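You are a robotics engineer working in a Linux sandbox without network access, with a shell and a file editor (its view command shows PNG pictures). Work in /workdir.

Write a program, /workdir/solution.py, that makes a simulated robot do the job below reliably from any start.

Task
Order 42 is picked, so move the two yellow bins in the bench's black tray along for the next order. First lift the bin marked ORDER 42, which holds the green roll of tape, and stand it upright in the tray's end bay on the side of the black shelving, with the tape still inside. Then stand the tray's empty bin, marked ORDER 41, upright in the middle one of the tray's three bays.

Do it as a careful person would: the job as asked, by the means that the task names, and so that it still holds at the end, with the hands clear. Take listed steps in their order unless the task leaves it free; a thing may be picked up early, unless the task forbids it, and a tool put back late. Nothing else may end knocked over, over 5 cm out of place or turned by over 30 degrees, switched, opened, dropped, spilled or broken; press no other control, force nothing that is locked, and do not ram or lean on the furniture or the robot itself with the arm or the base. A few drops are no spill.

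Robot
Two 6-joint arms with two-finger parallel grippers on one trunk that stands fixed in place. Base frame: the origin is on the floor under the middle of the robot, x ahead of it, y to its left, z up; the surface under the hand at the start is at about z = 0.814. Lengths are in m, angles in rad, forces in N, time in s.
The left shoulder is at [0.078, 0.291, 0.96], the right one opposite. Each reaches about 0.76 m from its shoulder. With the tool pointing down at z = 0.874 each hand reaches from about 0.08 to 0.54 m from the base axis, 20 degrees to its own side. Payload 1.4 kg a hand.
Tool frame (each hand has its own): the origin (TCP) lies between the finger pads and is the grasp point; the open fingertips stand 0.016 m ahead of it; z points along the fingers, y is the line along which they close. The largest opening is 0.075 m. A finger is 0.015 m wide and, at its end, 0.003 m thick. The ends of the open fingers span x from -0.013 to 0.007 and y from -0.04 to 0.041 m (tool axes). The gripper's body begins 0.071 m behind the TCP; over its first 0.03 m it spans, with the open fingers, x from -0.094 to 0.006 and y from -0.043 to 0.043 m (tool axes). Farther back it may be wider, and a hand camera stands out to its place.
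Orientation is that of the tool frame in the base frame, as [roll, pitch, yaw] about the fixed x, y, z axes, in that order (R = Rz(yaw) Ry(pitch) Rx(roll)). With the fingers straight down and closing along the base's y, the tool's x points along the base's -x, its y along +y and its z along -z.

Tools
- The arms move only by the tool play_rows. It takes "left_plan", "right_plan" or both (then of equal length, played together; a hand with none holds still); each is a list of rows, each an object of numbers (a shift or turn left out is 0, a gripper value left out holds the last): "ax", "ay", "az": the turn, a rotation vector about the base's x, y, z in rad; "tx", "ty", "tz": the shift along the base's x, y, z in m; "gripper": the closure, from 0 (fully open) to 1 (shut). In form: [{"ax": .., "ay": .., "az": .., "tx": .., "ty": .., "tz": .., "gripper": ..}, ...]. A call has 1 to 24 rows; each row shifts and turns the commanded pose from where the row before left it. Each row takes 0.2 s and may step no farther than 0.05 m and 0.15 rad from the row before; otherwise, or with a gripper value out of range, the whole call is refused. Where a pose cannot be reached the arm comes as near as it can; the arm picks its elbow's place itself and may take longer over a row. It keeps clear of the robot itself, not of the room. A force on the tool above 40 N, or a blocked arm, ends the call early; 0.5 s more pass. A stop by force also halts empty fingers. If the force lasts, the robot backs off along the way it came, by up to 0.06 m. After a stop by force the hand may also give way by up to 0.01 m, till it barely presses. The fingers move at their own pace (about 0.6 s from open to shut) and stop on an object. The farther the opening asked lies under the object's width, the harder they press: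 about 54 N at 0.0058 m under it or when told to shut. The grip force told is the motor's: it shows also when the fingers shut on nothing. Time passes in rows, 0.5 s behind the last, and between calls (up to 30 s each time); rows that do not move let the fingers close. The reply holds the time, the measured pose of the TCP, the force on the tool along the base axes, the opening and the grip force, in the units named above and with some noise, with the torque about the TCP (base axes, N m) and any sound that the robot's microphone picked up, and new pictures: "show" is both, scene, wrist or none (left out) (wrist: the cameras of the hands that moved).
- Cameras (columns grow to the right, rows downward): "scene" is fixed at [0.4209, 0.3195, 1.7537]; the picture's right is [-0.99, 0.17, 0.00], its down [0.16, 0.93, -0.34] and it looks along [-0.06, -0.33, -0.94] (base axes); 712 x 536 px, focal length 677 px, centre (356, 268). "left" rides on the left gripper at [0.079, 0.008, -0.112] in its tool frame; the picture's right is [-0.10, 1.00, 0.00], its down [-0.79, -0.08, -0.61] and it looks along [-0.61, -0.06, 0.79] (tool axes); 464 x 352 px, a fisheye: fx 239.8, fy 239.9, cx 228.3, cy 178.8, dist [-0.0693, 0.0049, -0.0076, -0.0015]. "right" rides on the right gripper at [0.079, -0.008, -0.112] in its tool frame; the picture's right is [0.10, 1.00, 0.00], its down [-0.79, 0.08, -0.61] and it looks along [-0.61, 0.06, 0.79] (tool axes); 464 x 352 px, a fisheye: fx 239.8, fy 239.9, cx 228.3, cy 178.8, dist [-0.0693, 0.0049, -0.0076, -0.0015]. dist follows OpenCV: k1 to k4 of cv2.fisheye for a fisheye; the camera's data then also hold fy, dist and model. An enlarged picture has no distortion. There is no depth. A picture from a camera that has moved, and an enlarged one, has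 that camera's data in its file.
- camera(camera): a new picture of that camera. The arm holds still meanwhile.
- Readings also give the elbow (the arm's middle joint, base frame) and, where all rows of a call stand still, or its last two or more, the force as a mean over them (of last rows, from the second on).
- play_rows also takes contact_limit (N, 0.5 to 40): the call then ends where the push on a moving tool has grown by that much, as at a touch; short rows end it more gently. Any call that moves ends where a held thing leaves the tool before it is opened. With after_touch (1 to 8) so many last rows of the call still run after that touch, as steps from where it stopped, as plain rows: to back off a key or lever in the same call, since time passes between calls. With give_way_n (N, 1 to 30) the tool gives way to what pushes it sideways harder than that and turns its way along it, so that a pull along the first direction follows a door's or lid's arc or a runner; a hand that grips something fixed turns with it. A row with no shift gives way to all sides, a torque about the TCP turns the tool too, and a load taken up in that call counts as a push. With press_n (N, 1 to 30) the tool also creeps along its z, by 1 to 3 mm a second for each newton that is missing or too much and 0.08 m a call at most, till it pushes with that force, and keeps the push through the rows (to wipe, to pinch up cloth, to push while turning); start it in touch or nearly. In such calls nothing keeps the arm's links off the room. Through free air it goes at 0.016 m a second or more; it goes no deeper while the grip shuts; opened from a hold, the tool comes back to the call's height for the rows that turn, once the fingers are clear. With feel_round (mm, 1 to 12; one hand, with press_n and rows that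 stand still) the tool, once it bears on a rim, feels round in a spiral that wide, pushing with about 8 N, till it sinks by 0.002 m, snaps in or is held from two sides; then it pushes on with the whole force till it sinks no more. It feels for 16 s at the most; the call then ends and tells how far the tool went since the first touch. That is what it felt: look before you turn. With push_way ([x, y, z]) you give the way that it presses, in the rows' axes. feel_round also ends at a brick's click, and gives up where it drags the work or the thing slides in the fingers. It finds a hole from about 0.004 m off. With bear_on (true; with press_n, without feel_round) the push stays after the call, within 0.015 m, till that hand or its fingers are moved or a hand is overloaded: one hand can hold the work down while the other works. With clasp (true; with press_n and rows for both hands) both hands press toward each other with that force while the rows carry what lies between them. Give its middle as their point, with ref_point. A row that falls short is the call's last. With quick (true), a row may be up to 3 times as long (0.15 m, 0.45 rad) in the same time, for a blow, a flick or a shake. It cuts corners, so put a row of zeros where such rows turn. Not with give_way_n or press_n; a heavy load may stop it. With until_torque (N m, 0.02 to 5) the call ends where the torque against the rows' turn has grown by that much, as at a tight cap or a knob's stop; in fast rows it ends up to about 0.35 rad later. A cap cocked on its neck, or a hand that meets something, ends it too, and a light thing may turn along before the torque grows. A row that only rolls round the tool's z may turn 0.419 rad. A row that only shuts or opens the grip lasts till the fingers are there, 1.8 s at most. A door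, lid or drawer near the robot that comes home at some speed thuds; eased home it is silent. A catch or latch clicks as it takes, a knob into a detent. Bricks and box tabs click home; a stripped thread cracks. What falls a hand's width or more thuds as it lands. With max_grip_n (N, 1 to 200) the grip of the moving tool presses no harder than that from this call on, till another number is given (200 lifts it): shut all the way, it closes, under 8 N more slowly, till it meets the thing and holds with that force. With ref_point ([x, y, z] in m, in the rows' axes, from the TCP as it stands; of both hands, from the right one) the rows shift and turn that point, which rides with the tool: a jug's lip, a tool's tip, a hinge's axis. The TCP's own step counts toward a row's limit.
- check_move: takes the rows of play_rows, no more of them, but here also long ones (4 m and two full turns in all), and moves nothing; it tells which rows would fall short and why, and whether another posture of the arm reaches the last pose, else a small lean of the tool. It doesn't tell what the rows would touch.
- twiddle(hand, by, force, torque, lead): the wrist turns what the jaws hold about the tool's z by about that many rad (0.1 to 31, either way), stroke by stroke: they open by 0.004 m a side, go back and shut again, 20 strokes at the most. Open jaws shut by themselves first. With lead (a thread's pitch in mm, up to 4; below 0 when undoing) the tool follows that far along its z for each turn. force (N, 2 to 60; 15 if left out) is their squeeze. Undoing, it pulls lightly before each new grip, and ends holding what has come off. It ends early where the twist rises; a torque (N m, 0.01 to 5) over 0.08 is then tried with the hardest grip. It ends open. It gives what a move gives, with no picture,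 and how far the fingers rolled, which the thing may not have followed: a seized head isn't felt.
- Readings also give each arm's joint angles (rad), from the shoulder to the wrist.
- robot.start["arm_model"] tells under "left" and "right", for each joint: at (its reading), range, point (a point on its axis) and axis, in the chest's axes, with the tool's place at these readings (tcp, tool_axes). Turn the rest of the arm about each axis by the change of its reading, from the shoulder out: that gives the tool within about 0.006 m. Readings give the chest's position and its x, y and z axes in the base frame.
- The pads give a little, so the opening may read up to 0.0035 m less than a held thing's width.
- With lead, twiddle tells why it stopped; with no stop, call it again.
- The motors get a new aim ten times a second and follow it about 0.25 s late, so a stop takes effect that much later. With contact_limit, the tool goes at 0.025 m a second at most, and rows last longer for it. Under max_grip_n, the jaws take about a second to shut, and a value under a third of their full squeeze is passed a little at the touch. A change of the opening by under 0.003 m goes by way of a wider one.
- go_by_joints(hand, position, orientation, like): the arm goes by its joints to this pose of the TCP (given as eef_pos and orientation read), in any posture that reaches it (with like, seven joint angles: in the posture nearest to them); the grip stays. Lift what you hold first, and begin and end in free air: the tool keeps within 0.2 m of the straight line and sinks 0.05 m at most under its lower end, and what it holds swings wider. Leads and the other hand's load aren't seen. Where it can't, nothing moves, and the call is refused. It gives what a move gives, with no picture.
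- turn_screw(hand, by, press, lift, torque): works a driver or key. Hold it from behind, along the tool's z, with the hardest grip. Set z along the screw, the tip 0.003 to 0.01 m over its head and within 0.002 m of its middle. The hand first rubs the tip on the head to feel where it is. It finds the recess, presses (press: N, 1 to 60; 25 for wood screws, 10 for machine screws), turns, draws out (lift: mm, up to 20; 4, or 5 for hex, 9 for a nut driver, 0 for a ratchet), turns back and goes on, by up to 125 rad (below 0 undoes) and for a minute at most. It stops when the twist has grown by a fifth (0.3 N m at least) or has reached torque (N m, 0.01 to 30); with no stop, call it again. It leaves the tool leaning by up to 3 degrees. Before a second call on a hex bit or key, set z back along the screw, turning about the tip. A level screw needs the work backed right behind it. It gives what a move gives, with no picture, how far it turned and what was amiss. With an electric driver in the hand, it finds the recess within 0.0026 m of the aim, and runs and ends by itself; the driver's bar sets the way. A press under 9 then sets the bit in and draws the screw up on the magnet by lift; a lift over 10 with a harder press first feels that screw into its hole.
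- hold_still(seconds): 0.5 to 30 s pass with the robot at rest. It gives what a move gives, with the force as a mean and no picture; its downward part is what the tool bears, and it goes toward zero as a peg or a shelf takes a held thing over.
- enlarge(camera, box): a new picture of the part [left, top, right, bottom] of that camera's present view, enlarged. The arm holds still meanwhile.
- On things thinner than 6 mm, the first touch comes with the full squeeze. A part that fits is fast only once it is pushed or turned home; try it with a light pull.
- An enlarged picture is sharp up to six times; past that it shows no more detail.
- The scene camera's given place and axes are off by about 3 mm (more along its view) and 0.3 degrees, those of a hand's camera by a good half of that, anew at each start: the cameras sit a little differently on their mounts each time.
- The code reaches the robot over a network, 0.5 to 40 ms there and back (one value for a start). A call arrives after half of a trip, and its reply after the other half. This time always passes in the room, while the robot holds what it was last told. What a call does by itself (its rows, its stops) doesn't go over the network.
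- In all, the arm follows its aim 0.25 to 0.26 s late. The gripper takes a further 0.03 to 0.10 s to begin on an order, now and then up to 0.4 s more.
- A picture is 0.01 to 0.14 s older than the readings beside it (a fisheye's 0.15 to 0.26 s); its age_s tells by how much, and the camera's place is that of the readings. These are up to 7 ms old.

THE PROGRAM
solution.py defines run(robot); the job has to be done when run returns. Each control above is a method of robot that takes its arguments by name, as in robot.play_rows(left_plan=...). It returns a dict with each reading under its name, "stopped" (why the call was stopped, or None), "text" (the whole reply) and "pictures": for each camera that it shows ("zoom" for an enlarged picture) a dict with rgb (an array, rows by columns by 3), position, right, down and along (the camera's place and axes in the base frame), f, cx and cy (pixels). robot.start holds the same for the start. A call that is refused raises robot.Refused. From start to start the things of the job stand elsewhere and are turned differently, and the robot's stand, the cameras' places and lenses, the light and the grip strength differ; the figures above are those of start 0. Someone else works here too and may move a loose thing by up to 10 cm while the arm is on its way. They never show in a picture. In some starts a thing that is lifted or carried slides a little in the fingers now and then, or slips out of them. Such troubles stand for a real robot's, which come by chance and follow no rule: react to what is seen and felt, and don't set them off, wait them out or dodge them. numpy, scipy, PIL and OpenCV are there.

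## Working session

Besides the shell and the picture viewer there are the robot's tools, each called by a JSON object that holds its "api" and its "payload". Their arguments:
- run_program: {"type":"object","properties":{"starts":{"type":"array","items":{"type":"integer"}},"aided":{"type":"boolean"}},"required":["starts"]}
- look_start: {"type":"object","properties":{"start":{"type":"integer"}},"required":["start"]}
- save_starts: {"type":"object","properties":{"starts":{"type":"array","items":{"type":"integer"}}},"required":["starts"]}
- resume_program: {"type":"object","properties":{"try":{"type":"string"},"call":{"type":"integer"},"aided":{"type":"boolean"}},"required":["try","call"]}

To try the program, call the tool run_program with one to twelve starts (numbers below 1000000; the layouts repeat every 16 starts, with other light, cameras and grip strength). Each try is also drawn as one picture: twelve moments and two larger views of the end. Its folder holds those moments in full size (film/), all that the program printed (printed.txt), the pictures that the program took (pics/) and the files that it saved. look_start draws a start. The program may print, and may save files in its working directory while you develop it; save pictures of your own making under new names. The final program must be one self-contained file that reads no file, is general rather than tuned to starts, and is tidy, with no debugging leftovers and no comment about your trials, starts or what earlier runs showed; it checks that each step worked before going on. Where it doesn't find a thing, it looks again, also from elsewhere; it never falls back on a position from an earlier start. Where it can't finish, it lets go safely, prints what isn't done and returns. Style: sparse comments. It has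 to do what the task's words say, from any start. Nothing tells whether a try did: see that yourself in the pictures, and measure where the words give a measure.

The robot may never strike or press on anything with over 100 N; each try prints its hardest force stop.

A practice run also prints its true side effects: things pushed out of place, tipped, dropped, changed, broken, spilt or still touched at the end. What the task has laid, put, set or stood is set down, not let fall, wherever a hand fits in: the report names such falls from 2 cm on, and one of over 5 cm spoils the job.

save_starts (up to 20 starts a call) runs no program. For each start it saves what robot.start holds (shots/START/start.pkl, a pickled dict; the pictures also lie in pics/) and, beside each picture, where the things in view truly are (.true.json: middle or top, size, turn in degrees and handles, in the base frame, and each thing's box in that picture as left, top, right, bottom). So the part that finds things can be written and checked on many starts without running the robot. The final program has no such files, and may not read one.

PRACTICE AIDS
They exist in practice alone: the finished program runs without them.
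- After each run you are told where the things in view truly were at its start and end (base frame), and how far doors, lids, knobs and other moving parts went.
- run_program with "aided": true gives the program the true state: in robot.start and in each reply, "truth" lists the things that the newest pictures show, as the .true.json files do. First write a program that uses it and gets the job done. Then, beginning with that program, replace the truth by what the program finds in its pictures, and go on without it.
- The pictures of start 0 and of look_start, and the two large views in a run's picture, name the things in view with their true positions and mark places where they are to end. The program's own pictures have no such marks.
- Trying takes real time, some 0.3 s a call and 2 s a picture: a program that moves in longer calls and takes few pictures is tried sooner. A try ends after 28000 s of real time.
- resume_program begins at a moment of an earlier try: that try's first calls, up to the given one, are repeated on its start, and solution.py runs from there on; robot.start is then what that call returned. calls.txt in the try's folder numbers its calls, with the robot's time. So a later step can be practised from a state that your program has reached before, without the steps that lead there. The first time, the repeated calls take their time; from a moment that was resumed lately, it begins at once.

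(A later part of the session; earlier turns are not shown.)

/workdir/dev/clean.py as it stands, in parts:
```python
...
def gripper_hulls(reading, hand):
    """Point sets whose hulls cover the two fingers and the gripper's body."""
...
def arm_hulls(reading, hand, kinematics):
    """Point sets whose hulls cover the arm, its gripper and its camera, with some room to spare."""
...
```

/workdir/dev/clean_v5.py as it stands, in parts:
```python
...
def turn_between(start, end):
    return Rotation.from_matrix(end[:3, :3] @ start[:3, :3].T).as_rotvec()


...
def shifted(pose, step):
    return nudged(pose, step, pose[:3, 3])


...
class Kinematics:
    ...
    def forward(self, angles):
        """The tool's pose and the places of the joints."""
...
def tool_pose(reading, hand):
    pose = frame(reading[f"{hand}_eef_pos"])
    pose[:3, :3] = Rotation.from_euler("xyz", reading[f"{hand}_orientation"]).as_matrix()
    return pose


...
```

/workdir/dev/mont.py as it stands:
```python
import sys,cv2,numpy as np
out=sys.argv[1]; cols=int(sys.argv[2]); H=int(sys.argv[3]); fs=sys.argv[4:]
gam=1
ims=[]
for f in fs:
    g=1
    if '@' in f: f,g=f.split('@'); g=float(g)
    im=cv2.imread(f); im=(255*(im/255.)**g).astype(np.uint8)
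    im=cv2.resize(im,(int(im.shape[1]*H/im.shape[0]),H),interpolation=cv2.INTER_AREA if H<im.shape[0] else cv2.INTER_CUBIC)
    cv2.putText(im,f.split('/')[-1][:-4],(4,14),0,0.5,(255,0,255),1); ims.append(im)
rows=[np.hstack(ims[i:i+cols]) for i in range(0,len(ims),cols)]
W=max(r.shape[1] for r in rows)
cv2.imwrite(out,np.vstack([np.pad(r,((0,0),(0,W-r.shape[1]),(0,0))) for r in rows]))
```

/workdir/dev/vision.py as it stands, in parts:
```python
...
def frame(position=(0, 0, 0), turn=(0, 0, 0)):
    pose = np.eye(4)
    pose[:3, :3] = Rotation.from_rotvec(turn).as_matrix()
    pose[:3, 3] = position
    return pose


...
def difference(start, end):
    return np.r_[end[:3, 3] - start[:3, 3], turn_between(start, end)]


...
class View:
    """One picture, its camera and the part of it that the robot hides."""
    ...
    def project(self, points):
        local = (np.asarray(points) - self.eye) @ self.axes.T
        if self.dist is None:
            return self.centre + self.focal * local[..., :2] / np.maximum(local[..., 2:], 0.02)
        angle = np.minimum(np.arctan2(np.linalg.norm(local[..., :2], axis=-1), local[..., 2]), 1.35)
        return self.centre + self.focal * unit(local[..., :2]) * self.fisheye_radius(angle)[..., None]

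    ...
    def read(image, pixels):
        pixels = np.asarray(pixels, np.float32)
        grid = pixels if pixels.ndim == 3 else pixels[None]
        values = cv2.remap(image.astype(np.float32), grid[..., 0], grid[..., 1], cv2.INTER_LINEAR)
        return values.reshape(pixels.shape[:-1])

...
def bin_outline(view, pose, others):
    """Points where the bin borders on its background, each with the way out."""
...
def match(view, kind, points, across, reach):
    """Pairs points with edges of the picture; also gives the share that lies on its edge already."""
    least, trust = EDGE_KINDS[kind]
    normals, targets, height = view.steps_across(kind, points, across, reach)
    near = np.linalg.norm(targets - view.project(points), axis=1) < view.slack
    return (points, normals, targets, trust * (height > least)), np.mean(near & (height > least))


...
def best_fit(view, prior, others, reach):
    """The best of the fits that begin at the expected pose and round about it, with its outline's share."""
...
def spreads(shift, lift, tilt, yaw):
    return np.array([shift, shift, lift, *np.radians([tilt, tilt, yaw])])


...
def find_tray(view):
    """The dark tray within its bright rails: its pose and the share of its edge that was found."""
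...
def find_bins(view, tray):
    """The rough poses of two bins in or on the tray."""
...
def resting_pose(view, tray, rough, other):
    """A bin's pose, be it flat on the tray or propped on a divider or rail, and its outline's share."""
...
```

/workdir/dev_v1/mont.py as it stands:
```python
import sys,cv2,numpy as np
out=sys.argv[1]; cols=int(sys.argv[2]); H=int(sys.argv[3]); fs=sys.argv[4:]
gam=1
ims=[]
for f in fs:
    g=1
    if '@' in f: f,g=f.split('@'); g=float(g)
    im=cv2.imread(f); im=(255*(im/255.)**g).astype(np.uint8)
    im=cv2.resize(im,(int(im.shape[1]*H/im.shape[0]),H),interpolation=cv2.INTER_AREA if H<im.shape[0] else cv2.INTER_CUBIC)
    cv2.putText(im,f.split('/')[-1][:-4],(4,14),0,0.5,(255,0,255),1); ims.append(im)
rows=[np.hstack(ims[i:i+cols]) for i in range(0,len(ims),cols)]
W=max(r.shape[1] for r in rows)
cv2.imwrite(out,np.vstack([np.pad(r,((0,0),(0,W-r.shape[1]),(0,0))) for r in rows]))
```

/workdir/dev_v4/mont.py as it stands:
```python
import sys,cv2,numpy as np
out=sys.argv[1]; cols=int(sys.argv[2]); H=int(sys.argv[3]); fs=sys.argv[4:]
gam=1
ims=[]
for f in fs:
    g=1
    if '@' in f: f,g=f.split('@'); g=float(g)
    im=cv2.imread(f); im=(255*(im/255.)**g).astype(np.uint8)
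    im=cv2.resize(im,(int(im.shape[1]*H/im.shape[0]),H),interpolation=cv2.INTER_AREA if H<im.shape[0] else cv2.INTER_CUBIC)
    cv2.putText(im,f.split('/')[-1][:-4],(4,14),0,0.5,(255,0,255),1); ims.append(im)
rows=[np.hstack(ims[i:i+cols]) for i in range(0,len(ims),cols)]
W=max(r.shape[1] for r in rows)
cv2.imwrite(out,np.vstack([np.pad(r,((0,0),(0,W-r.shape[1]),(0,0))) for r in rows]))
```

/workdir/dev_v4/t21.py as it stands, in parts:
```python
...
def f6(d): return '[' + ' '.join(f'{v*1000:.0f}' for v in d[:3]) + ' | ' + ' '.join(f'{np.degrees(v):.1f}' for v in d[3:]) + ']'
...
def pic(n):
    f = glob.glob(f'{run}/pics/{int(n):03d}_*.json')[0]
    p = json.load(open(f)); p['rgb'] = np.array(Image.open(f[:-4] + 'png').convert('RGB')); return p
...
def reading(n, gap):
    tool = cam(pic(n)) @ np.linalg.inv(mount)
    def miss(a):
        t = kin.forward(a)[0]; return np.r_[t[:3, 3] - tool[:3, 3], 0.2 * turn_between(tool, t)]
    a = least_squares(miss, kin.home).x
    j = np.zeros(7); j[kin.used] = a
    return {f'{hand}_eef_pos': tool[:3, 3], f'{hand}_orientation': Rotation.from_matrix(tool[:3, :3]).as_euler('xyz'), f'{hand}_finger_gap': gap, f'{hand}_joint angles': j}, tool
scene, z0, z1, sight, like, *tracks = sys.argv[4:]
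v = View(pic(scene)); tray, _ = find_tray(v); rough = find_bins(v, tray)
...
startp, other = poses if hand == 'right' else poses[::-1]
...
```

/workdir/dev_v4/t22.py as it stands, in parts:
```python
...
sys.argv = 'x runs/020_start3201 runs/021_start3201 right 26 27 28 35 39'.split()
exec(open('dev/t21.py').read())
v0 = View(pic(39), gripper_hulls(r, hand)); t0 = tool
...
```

```bash
cd /workdir; A=runs/030_start4813/pics; B=runs/030_start4815/pics; python3 dev/mont.py m.png 5 330 $A/004_zoom.png $A/008_right.png $A/009_zoom.png $A/013_right.png $A/014_zoom.png $B/004_zoom.png $B/008_right.png $B/009_zoom.png $B/013_right.png $B/014_zoom.png
cat > dev/t26.py <<'E'
import sys, pickle, glob, json, numpy as np
from PIL import Image
src=open('dev/t21.py').read(); exec(src[:src.index('scene, z0')])
sc = int(sys.argv[4])
for scene in map(int, sys.argv[4:]):
    v = View(pic(scene))
    if scene == sc: tray, _ = find_tray(v)
    rough = find_bins(v, tray)
    res = [resting_pose(View(pic(scene + 1 + k)), tray, rough[k], rough[1 - k]) for k in (0, 1)]
    res.sort(key=lambda p: p[0][1, 3]); startp, other = [p for p, _ in (res if hand == 'right' else res[::-1])]
    print('start', f6(difference(frame(), startp)), [round(s, 2) for _, s in res])
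    ns = sorted(int(f.split('/')[-1][:3]) for f in glob.glob(f'{run}/pics/*_{hand}.json'))
    for n in [n for n in ns if n > scene][:2]:
        r, tool = reading(n, 0.075)
        seen, sh = best_fit(View(pic(n), gripper_hulls(r, hand)), (startp, tool[:3, 3], spreads(0.008, 0.008, 3, 3)), [other], 20)
        error = difference(tool, startp @ np.linalg.inv(seen) @ tool)
        vz = View(pic(n + 1), arm_hulls(r, hand, kin))
        seen, share = best_fit(vz, (startp, startp[:3, 3], spreads(0.015, 5e-4, 0.1, 2)), [other], 24)
        pts, _ = bin_outline(vz, seen, [other])
        print(' ', n, 'hand', f6(error), round(sh, 2), 'scene', f6(difference(startp, seen)), round(share, 2), len(pts))
        im = pic(n + 1)['rgb'].copy(); im[vz.free < .5] //= 2
        for p in vz.project(pts): cv2.circle(im, tuple(np.rint(p).astype(int)), 2, (255, 0, 255), -1)
        for p in vz.project(bin_outline(vz, startp, [other])[0]): cv2.circle(im, tuple(np.rint(p).astype(int)), 1, (0, 255, 255), -1)
        if scene == sc: Image.fromarray(im).save(f'm{ns.index(n) % 2}.png')
E
python3 dev/t26.py runs/030_start4813 runs/028_start4109 right 3 19 35 51 67; cp m0.png m2.png;  python3 dev/t26.py runs/030_start4815 runs/028_start4111 right 3 19 35 51 67 83; python3 dev/mont.py m3.png 2 600 m2.png m0.png
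```

```text
start [570 66 814 | -0.0 0.0 0.6] [np.float64(0.72), np.float64(0.77)]
  8 hand [6 -2 -14 | 1.2 -0.6 -2.9] 0.84 scene [-0 -0 -0 | -0.0 0.0 0.0] 0.66 100
  13 hand [-4 -1 -4 | 1.6 0.7 -2.7] 0.78 scene [-0 -0 -0 | -0.0 0.0 0.0] 0.64 97
start [570 66 814 | -0.0 0.0 0.6] [np.float64(0.73), np.float64(0.76)]
  24 hand [6 -2 -14 | 1.3 -0.6 -2.9] 0.85 scene [-0 -0 -0 | -0.0 0.0 0.0] 0.65 99
  29 hand [-4 -1 -5 | 1.6 0.7 -2.6] 0.8 scene [-0 0 -0 | -0.0 0.0 0.0] 0.62 96
start [570 66 814 | -0.0 0.0 0.6] [np.float64(0.72), np.float64(0.76)]
  40 hand [5 -2 -14 | 1.4 -0.6 -2.8] 0.85 scene [-0 0 -0 | -0.0 0.0 0.0] 0.66 99
  45 hand [-3 -1 -4 | 1.7 0.6 -2.6] 0.8 scene [-0 -0 -0 | -0.0 0.0 0.0] 0.64 97
start [570 66 814 | -0.0 0.0 0.6] [np.float64(0.73), np.float64(0.76)]
  56 hand [6 -2 -14 | 1.5 -0.5 -2.9] 0.82 scene [-0 -0 -0 | -0.0 -0.0 0.1] 0.64 100
  61 hand [-2 -0 0 | 2.1 0.2 -2.6] 0.77 scene [-0 -0 -0 | -0.0 0.0 0.0] 0.62 98
start [570 66 814 | -0.0 0.0 0.6] [np.float64(0.73), np.float64(0.77)]
  72 hand [6 -2 -15 | 1.5 -0.6 -2.9] 0.88 scene [-0 0 -0 | -0.0 0.0 0.0] 0.65 98
  77 hand [-4 -1 -4 | 1.7 0.6 -2.6] 0.9 scene [-0 0 -0 | -0.0 0.0 0.0] 0.62 96
start [531 -34 814 | -0.0 -0.0 0.6] [np.float64(0.85), np.float64(0.79)]
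  8 hand [0 -3 -1 | -0.0 1.3 -1.4] 0.99 scene [-0 0 0 | -0.0 -0.0 -0.1] 0.83 148
  13 hand [0 -1 -4 | 0.3 1.1 -1.0] 0.89 scene [-0 0 0 | 0.0 -0.0 -0.1] 0.76 113
start [531 -34 814 | -0.0 -0.0 0.6] [np.float64(0.83), np.float64(0.77)]
  24 hand [0 -3 -1 | -0.0 1.3 -1.4] 1.0 scene [-0 0 0 | 0.0 -0.0 -0.1] 0.84 152
  29 hand [-4 -1 -9 | 0.6 -1.6 -1.0] 0.86 scene [-0 0 0 | -0.0 -0.0 -0.1] 0.76 111
start [531 -34 814 | -0.0 -0.0 0.6] [np.float64(0.84), np.float64(0.76)]
  40 hand [0 -4 -1 | 0.0 1.3 -1.4] 0.99 scene [-0 0 0 | 0.0 -0.0 -0.1] 0.84 147
  45 hand [-0 -1 -4 | 0.3 1.1 -1.1] 0.73 scene [-0 0 0 | -0.0 -0.0 -0.1] 0.75 111
start [531 -34 814 | -0.0 -0.0 0.6] [np.float64(0.84), np.float64(0.77)]
  56 hand [0 -3 -1 | 0.1 1.2 -1.3] 0.98 scene [-0 0 0 | -0.0 -0.0 -0.1] 0.83 151
  61 hand [-0 -1 5 | 3.1 4.6 -0.9] 0.88 scene [-0 0 0 | -0.0 -0.0 -0.1] 0.77 114
start [531 -34 814 | -0.0 -0.0 0.6] [np.float64(0.84), np.float64(0.77)]
  72 hand [0 -3 -1 | -0.0 1.3 -1.4] 1.0 scene [-0 0 0 | 0.0 -0.0 -0.1] 0.84 150
  77 hand [-1 -0 4 | 3.7 4.1 -0.9] 0.88 scene [-0 0 0 | -0.0 -0.0 -0.1] 0.76 111
start [531 -34 814 | -0.0 -0.0 0.6] [np.float64(0.85), np.float64(0.77)]
  88 hand [0 -3 -1 | -0.0 1.3 -1.4] 1.0 scene [-0 0 0 | 0.0 -0.0 -0.1] 0.83 150
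  92 hand [1 -1 -4 | 0.4 1.2 -1.0] 0.87 scene [-0 0 0 | 0.0 -0.0 -0.1] 0.75 113
```

View /workdir/m.png

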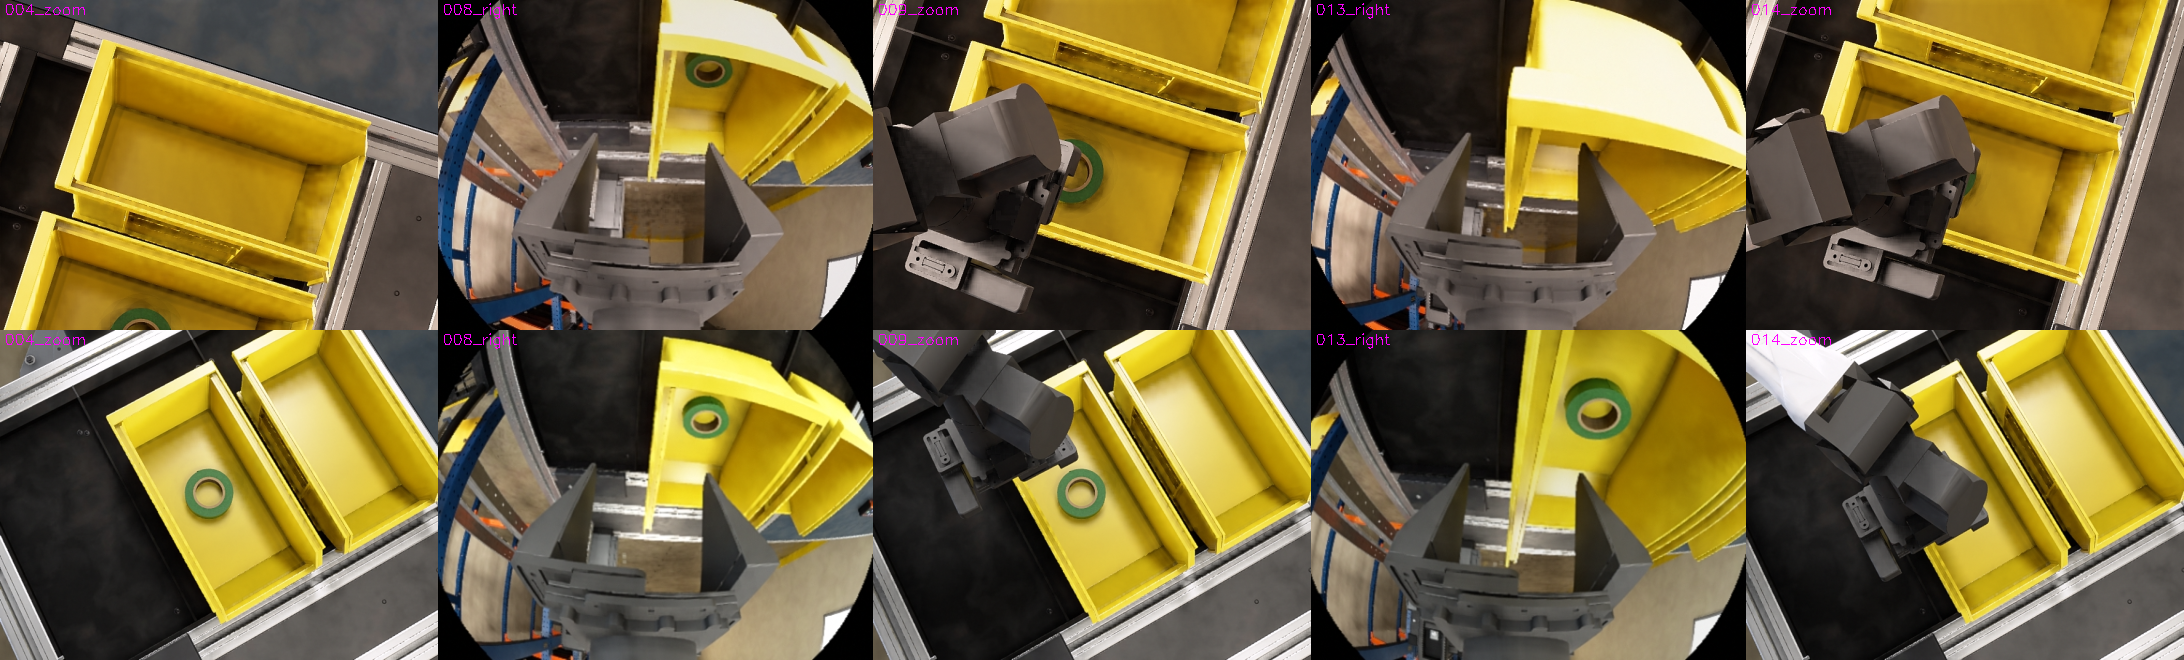

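View /workdir/m3.png

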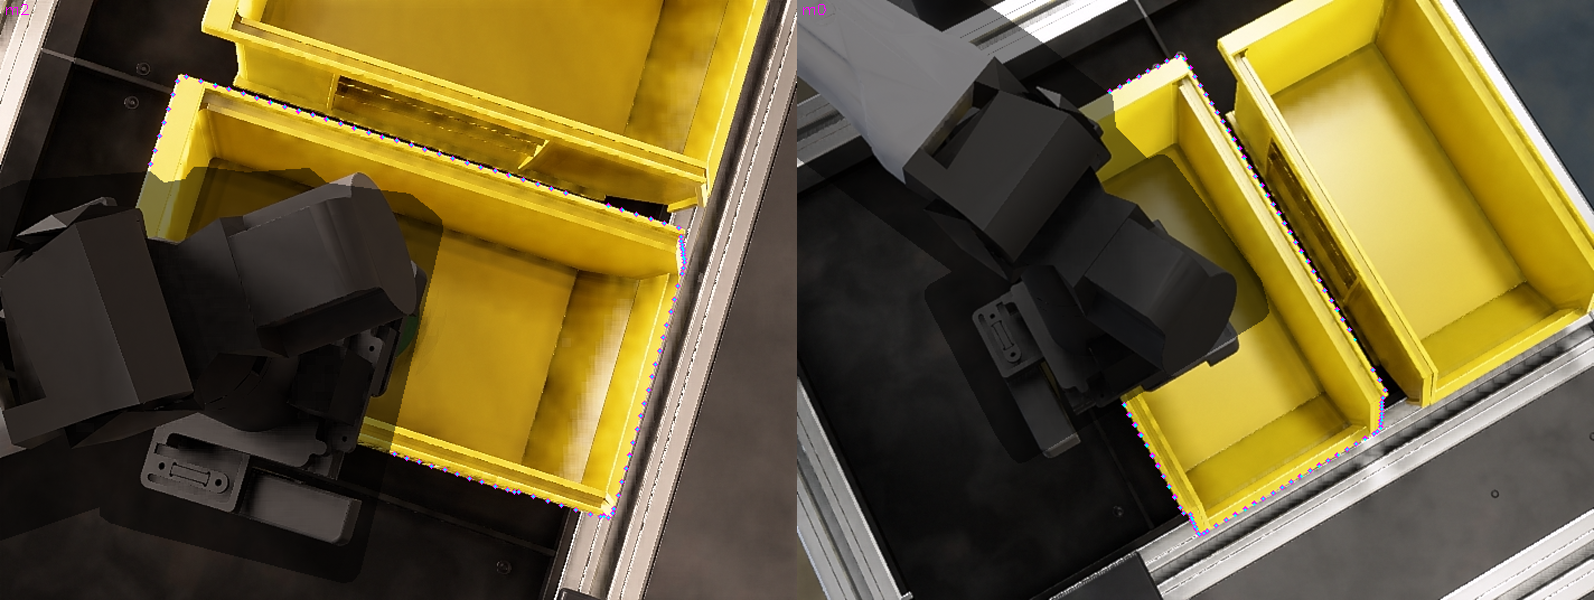

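```bash
cd /workdir; cat > dev/t27.py <<'E'
import sys, pickle, glob, json, numpy as np
from PIL import Image
src=open('dev/t21.py').read(); exec(src[:src.index('scene, z0')])
scene, n, out = int(sys.argv[4]), int(sys.argv[5]), sys.argv[6]
v = View(pic(scene)); tray, _ = find_tray(v); rough = find_bins(v, tray)
res = [resting_pose(View(pic(scene + 1 + k)), tray, rough[k], rough[1 - k]) for k in (0, 1)]
def draw(p, view, pose, other, name, z=1):
    pts, ac = bin_outline(view, pose, [other])
    (_, _, tg, ok), sh = match(view, 'outline', pts, ac, round(view.slack + 1.5))
    near = np.linalg.norm(tg - view.project(pts), axis=1) < view.slack
    im = cv2.resize(p['rgb'], None, fx=z, fy=z)
    for q, o, nr in zip(view.project(pts), ok, near): cv2.circle(im, tuple(np.rint((q + .5) * z - .5).astype(int)), 2, (0, 120, 255) if o and nr else (255, 0, 255) if o else (255, 0, 0), -1)
    Image.fromarray(im).save(name); print(name, sh)
for k in (0, 1): draw(pic(scene + 1 + k), View(pic(scene + 1 + k)), res[k][0], res[1 - k][0], f'{out}{k}.png')
res.sort(key=lambda p: p[0][1, 3]); startp, other = [p for p, _ in (res if hand == 'right' else res[::-1])]
r, tool = reading(n, 0.075); vh = View(pic(n), gripper_hulls(r, hand))
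seen, sh = best_fit(vh, (startp, tool[:3, 3], spreads(0.008, 0.008, 3, 3)), [other], 20)
draw(pic(n), vh, seen, seen @ np.linalg.inv(startp) @ other, f'{out}2.png', 2)
E
python3 dev/t27.py runs/030_start4813 runs/028_start4109 right 3 13 /tmp/a; python3 dev/t27.py runs/030_start4815 runs/028_start4111 right 3 13 /tmp/b; python3 dev/mont.py m.png 3 520 /tmp/a0.png /tmp/a1.png /tmp/a2.png /tmp/b0.png /tmp/b1.png /tmp/b2.png
```

```text
/tmp/a0.png 0.7697368421052632
/tmp/a1.png 0.7279411764705882
/tmp/a2.png 0.7786885245901639
/tmp/b0.png 0.8442211055276382
/tmp/b1.png 0.7837837837837838
/tmp/b2.png 0.8944099378881988
```

View /workdir/m.png

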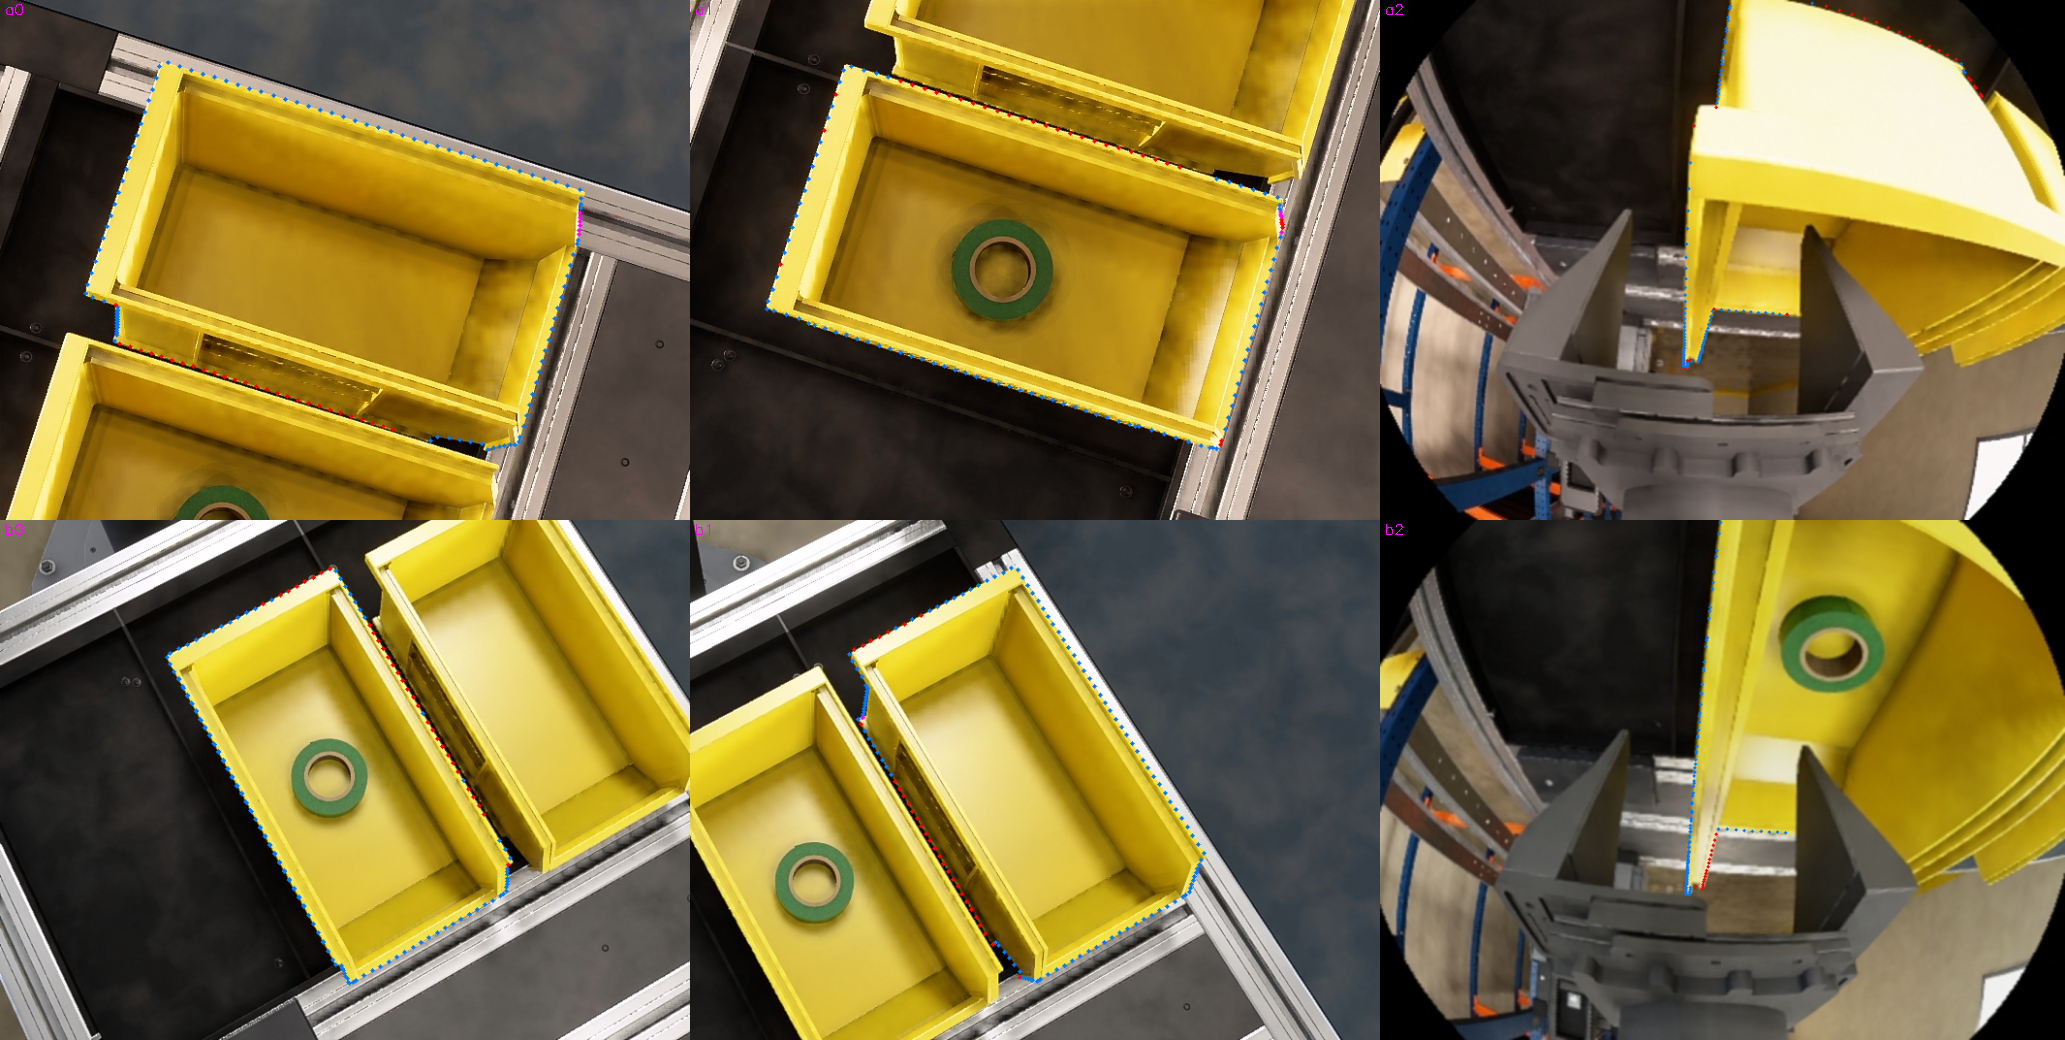

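```bash
cd /workdir; cat dev/t24.py; ls -d runs/*/log.pkl | cut -d/ -f2 | cut -d_ -f1 | uniq -c | tr '\n' ';'; nproc; python3 - <<'E'
from PIL import Image; import numpy as np
a=np.array(Image.open('runs/030_start4813/pics/013_right.png').convert('RGB')); print(a[10:60:8,330],a[10:60:8,300])
a=np.array(Image.open('runs/030_start4815/pics/004_zoom.png').convert('RGB')); print(a.shape, a[55:85:3,330], a[440:520:8,560])
a=np.array(Image.open('runs/030_start4815/pics/013_right.png').convert('RGB')); print(a[228,205:228])
E
```

```text
import sys,pickle,re,glob,time,os
os.environ['OMP_NUM_THREADS']='1'; os.environ['OPENBLAS_NUM_THREADS']='1'
sys.path.insert(0,'dev')
from t14 import *
def load(run_):
    L=pickle.load(open(run_+'/log.pkl','rb')); out=[]
    for h,held,err,items in seqs(run_):
        its=[(i,tool,L[i][2]['pictures'][h],gripper_hulls(rd,h),tr) for i,tool,v,tr,zoom,rd in items]
        if len(its)>1: out.append((run_[5:],h,held,err,its))
    return out
if __name__=='__main__':
    runs=[r for p in ('010','011','012','018','019','021')+tuple(sys.argv[1:]) for r in sorted(glob.glob(f'runs/{p}_*'))]
    D=[s for r in runs for s in load(r)]
    pickle.dump(D,open('/tmp/track.pkl','wb')); print(len(D),sum(len(s[4])-1 for s in D))
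      1 008;      8 009;      8 010;      6 011;      4 012;      8 013;      2 018;     12 019;      3 021;     12 023;      6 024;      3 026;      3 027;     12 028;2
[[ 62  44  25]
 [249 242 184]
 [250 246 209]
 [250 246 216]
 [250 245 219]
 [251 245 220]
 [252 247 222]] [[248 242 173]
 [249 244 199]
 [250 245 213]
 [249 244 215]
 [252 246 219]
 [250 246 219]
 [250 246 220]]
(536, 712, 3) [[ 92  88  62]
 [255 251 216]
 [253 247 216]
 [253 247 215]
 [254 247 216]
 [254 248 217]
 [255 250 212]
 [228 209  72]
 [235 212  34]
 [229 203  31]] [[ 95  90  87]
 [ 93  89  86]
 [ 95  91  88]
 [ 98  95  91]
 [ 98  94  90]
 [100  96  92]
 [100  96  91]
 [ 98  94  90]
 [ 97  94  89]
 [ 95  93  89]]
[[135 126 114]
 [137 128 113]
 [145 134 105]
 [168 156 100]
 [203 191 107]
 [222 210 114]
 [228 217 124]
 [229 219 134]
 [227 217 143]
 [229 220 161]
 [231 223 176]
 [231 224 185]
 [233 227 191]
 [236 229 191]
 [226 218 172]
 [209 200 151]
 [230 222 181]
 [238 232 201]
 [226 220 191]
 [190 181 151]
 [160 150 125]
 [146 137 118]
 [145 136 122]]
```

```bash
cd /workdir; cat > dev/t28.py <<'E'
import os; os.environ['OMP_NUM_THREADS']='1'; os.environ['OPENBLAS_NUM_THREADS']='1'
import sys, pickle, glob, json, numpy as np
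from PIL import Image
exec(open(sys.argv[1]).read()); cv2.setNumThreads(1)
start = pickle.load(open('runs/028_start4109/log.pkl', 'rb'))[0][2]
def cam(p):
    c = frame(p['position']); c[:3, :3] = Rotation.from_matrix(np.array([p['right'], p['down'], p['along']]).T).as_matrix(); return c
mount = {h: np.linalg.inv(tool_pose(start, h)) @ cam(start['pictures'][h]) for h in ('left', 'right')}
kin = {h: Kinematics(start, h) for h in mount}
def load(f):
    p = json.load(open(f)); p['rgb'] = np.array(Image.open(f[:-4] + 'png').convert('RGB')); return p
def reading(p, hand):
    tool = cam(p) @ np.linalg.inv(mount[hand]); k = kin[hand]
    def miss(a):
        t = k.forward(a)[0]; return np.r_[t[:3, 3] - tool[:3, 3], 0.2 * turn_between(tool, t)]
    j = np.zeros(7); j[k.used] = least_squares(miss, k.home).x
    return {f'{hand}_eef_pos': tool[:3, 3], f'{hand}_orientation': Rotation.from_matrix(tool[:3, :3]).as_euler('xyz'), f'{hand}_finger_gap': 0.075, f'{hand}_joint angles': j}, tool
def do(run):
    fs = [f for f in sorted(glob.glob(run + '/pics/*.json')) if '000_' not in f and 'true' not in f]
    kinds = [f.split('_')[-1][:-5] for f in fs]; out = []; tray = None
    for i in range(len(fs) - 2):
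        if kinds[i:i + 3] != ['scene', 'zoom', 'zoom']: continue
        v = View(load(fs[i]))
        if tray is None: tray, _ = find_tray(v)
        rough = find_bins(v, tray)
        res = [resting_pose(View(load(fs[i + 1 + k])), tray, rough[k], rough[1 - k]) for k in (0, 1)]
        res.sort(key=lambda p: p[0][1, 3])
        for k in (0, 1): out.append(('survey', fs[i], k, difference(frame(), res[k][0]), res[k][1]))
        if i + 3 >= len(fs) or kinds[i + 3] not in mount: continue
        hand = kinds[i + 3]; (st, s0), (other, _) = res if hand == 'right' else res[::-1]
        err = np.zeros(6)
        for j, spread in ((i + 3, spreads(0.008, 0.008, 3, 3)), (i + 5, spreads(0.005, 0.003, 1.2, 1.2))):
            if j >= len(fs) or kinds[j] != hand: break
            p = load(fs[j]); r, tool = reading(p, hand); to_read = tool @ np.linalg.inv(shifted(tool, err))
            seen, hs = best_fit(View(p, gripper_hulls(r, hand)), (to_read @ st, tool[:3, 3], spread), [to_read @ other], 20)
            err = difference(tool, st @ np.linalg.inv(seen) @ tool)
            if j + 1 >= len(fs) or kinds[j + 1] != 'zoom':
                out.append(('sight', fs[j], j - i, err, hs, np.zeros(6), np.nan, s0)); break
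            seen, sh = best_fit(View(load(fs[j + 1]), arm_hulls(r, hand, kin[hand])), (st, st[:3, 3], spreads(0.015, 5e-4, 0.1, 2)), [other], 24)
            out.append(('sight', fs[j], j - i, err, hs, difference(st, seen), sh, s0))
    return out
if __name__ == '__main__':
    from multiprocessing import Pool
    runs = [r for p in sys.argv[3:] for r in sorted(glob.glob(f'runs/{p}*'))]
    with Pool(2) as P: R = sum(P.map(do, runs), [])
    pickle.dump(R, open(sys.argv[2], 'wb')); print(len(runs), len(R))
E
cat > dev/t29.py <<'E'
import sys,pickle,numpy as np
np.set_printoptions(suppress=True, linewidth=200, precision=2)
def f6(d): return '[' + ' '.join(f'{v*1000:.0f}' for v in d[:3]) + ' | ' + ' '.join(f'{np.degrees(v):.1f}' for v in d[3:]) + ']'
Rs=[pickle.load(open(f,'rb')) for f in sys.argv[1:]]
q=[0,1,3,10,50]
for R in Rs:
    S=[r for r in R if r[0]=='sight']; still=[r for r in S if np.isfinite(r[6]) and np.linalg.norm(r[5][:2])<0.003]
    print('survey',np.percentile([r[4] for r in R if r[0]=='survey'],q),'hand1',np.percentile([r[4] for r in still if r[2]==3],q),'hand2',np.percentile([r[4] for r in still if r[2]==5],q),'scene',np.percentile([r[6] for r in still],q),len(S),len(still))
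if len(Rs)==2:
    for a,b in zip(*Rs):
        d=b[3]-a[3]
        if a[0]=='survey' and (np.linalg.norm(d[:3])>0.002 or np.linalg.norm(d[3:])>0.015 or b[4]<0.88): print('survey',a[1][5:],a[2],f6(d),round(a[4],2),round(b[4],2))
        if a[0]=='sight' and (np.linalg.norm(d[:3])>0.004 or np.linalg.norm(d[3:])>0.03 or b[4]<0.85 or not b[6]>0.85 or np.linalg.norm(b[5][:2])>0.003):
            print('sight',a[1][5:].replace('/pics',''),a[2],f6(a[3]),f'{a[4]:.2f} {a[6]:.2f} ->',f6(b[3]),f'{b[4]:.2f} {b[6]:.2f}',(b[5][:2]*1000).round())
E
ls -d runs/* | cut -d/ -f2 | cut -d_ -f1 | uniq -c | tr '\n' ';'; time python3 dev/t28.py dev/clean_v5.py /tmp/old.pkl 014 015 016 017 019 020 023 028 029 030; python3 dev/t29.py /tmp/old.pkl
```

```text
      1 002;      1 003;      1 004;      1 005;      8 006;      8 007;      1 008;      8 009;      8 010;      6 011;      4 012;      8 013;      8 014;      8 015;      1 016;      1 017;      2 018;     12 019;     12 020;      3 021;      1 022;     12 023;      6 024;      1 025;      3 026;      3 027;     12 028;     12 029;     12 030;90 1116
survey [0.71 0.75 0.78 0.9  0.99] hand1 [0.67 0.77 0.8  0.87 0.98] hand2 [0.59 0.72 0.74 0.86 0.98] scene [0.62 0.64 0.76 0.88 0.98] 458 430
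real	4m53.015s
user	9m31.952s
sys	0m1.825s
```

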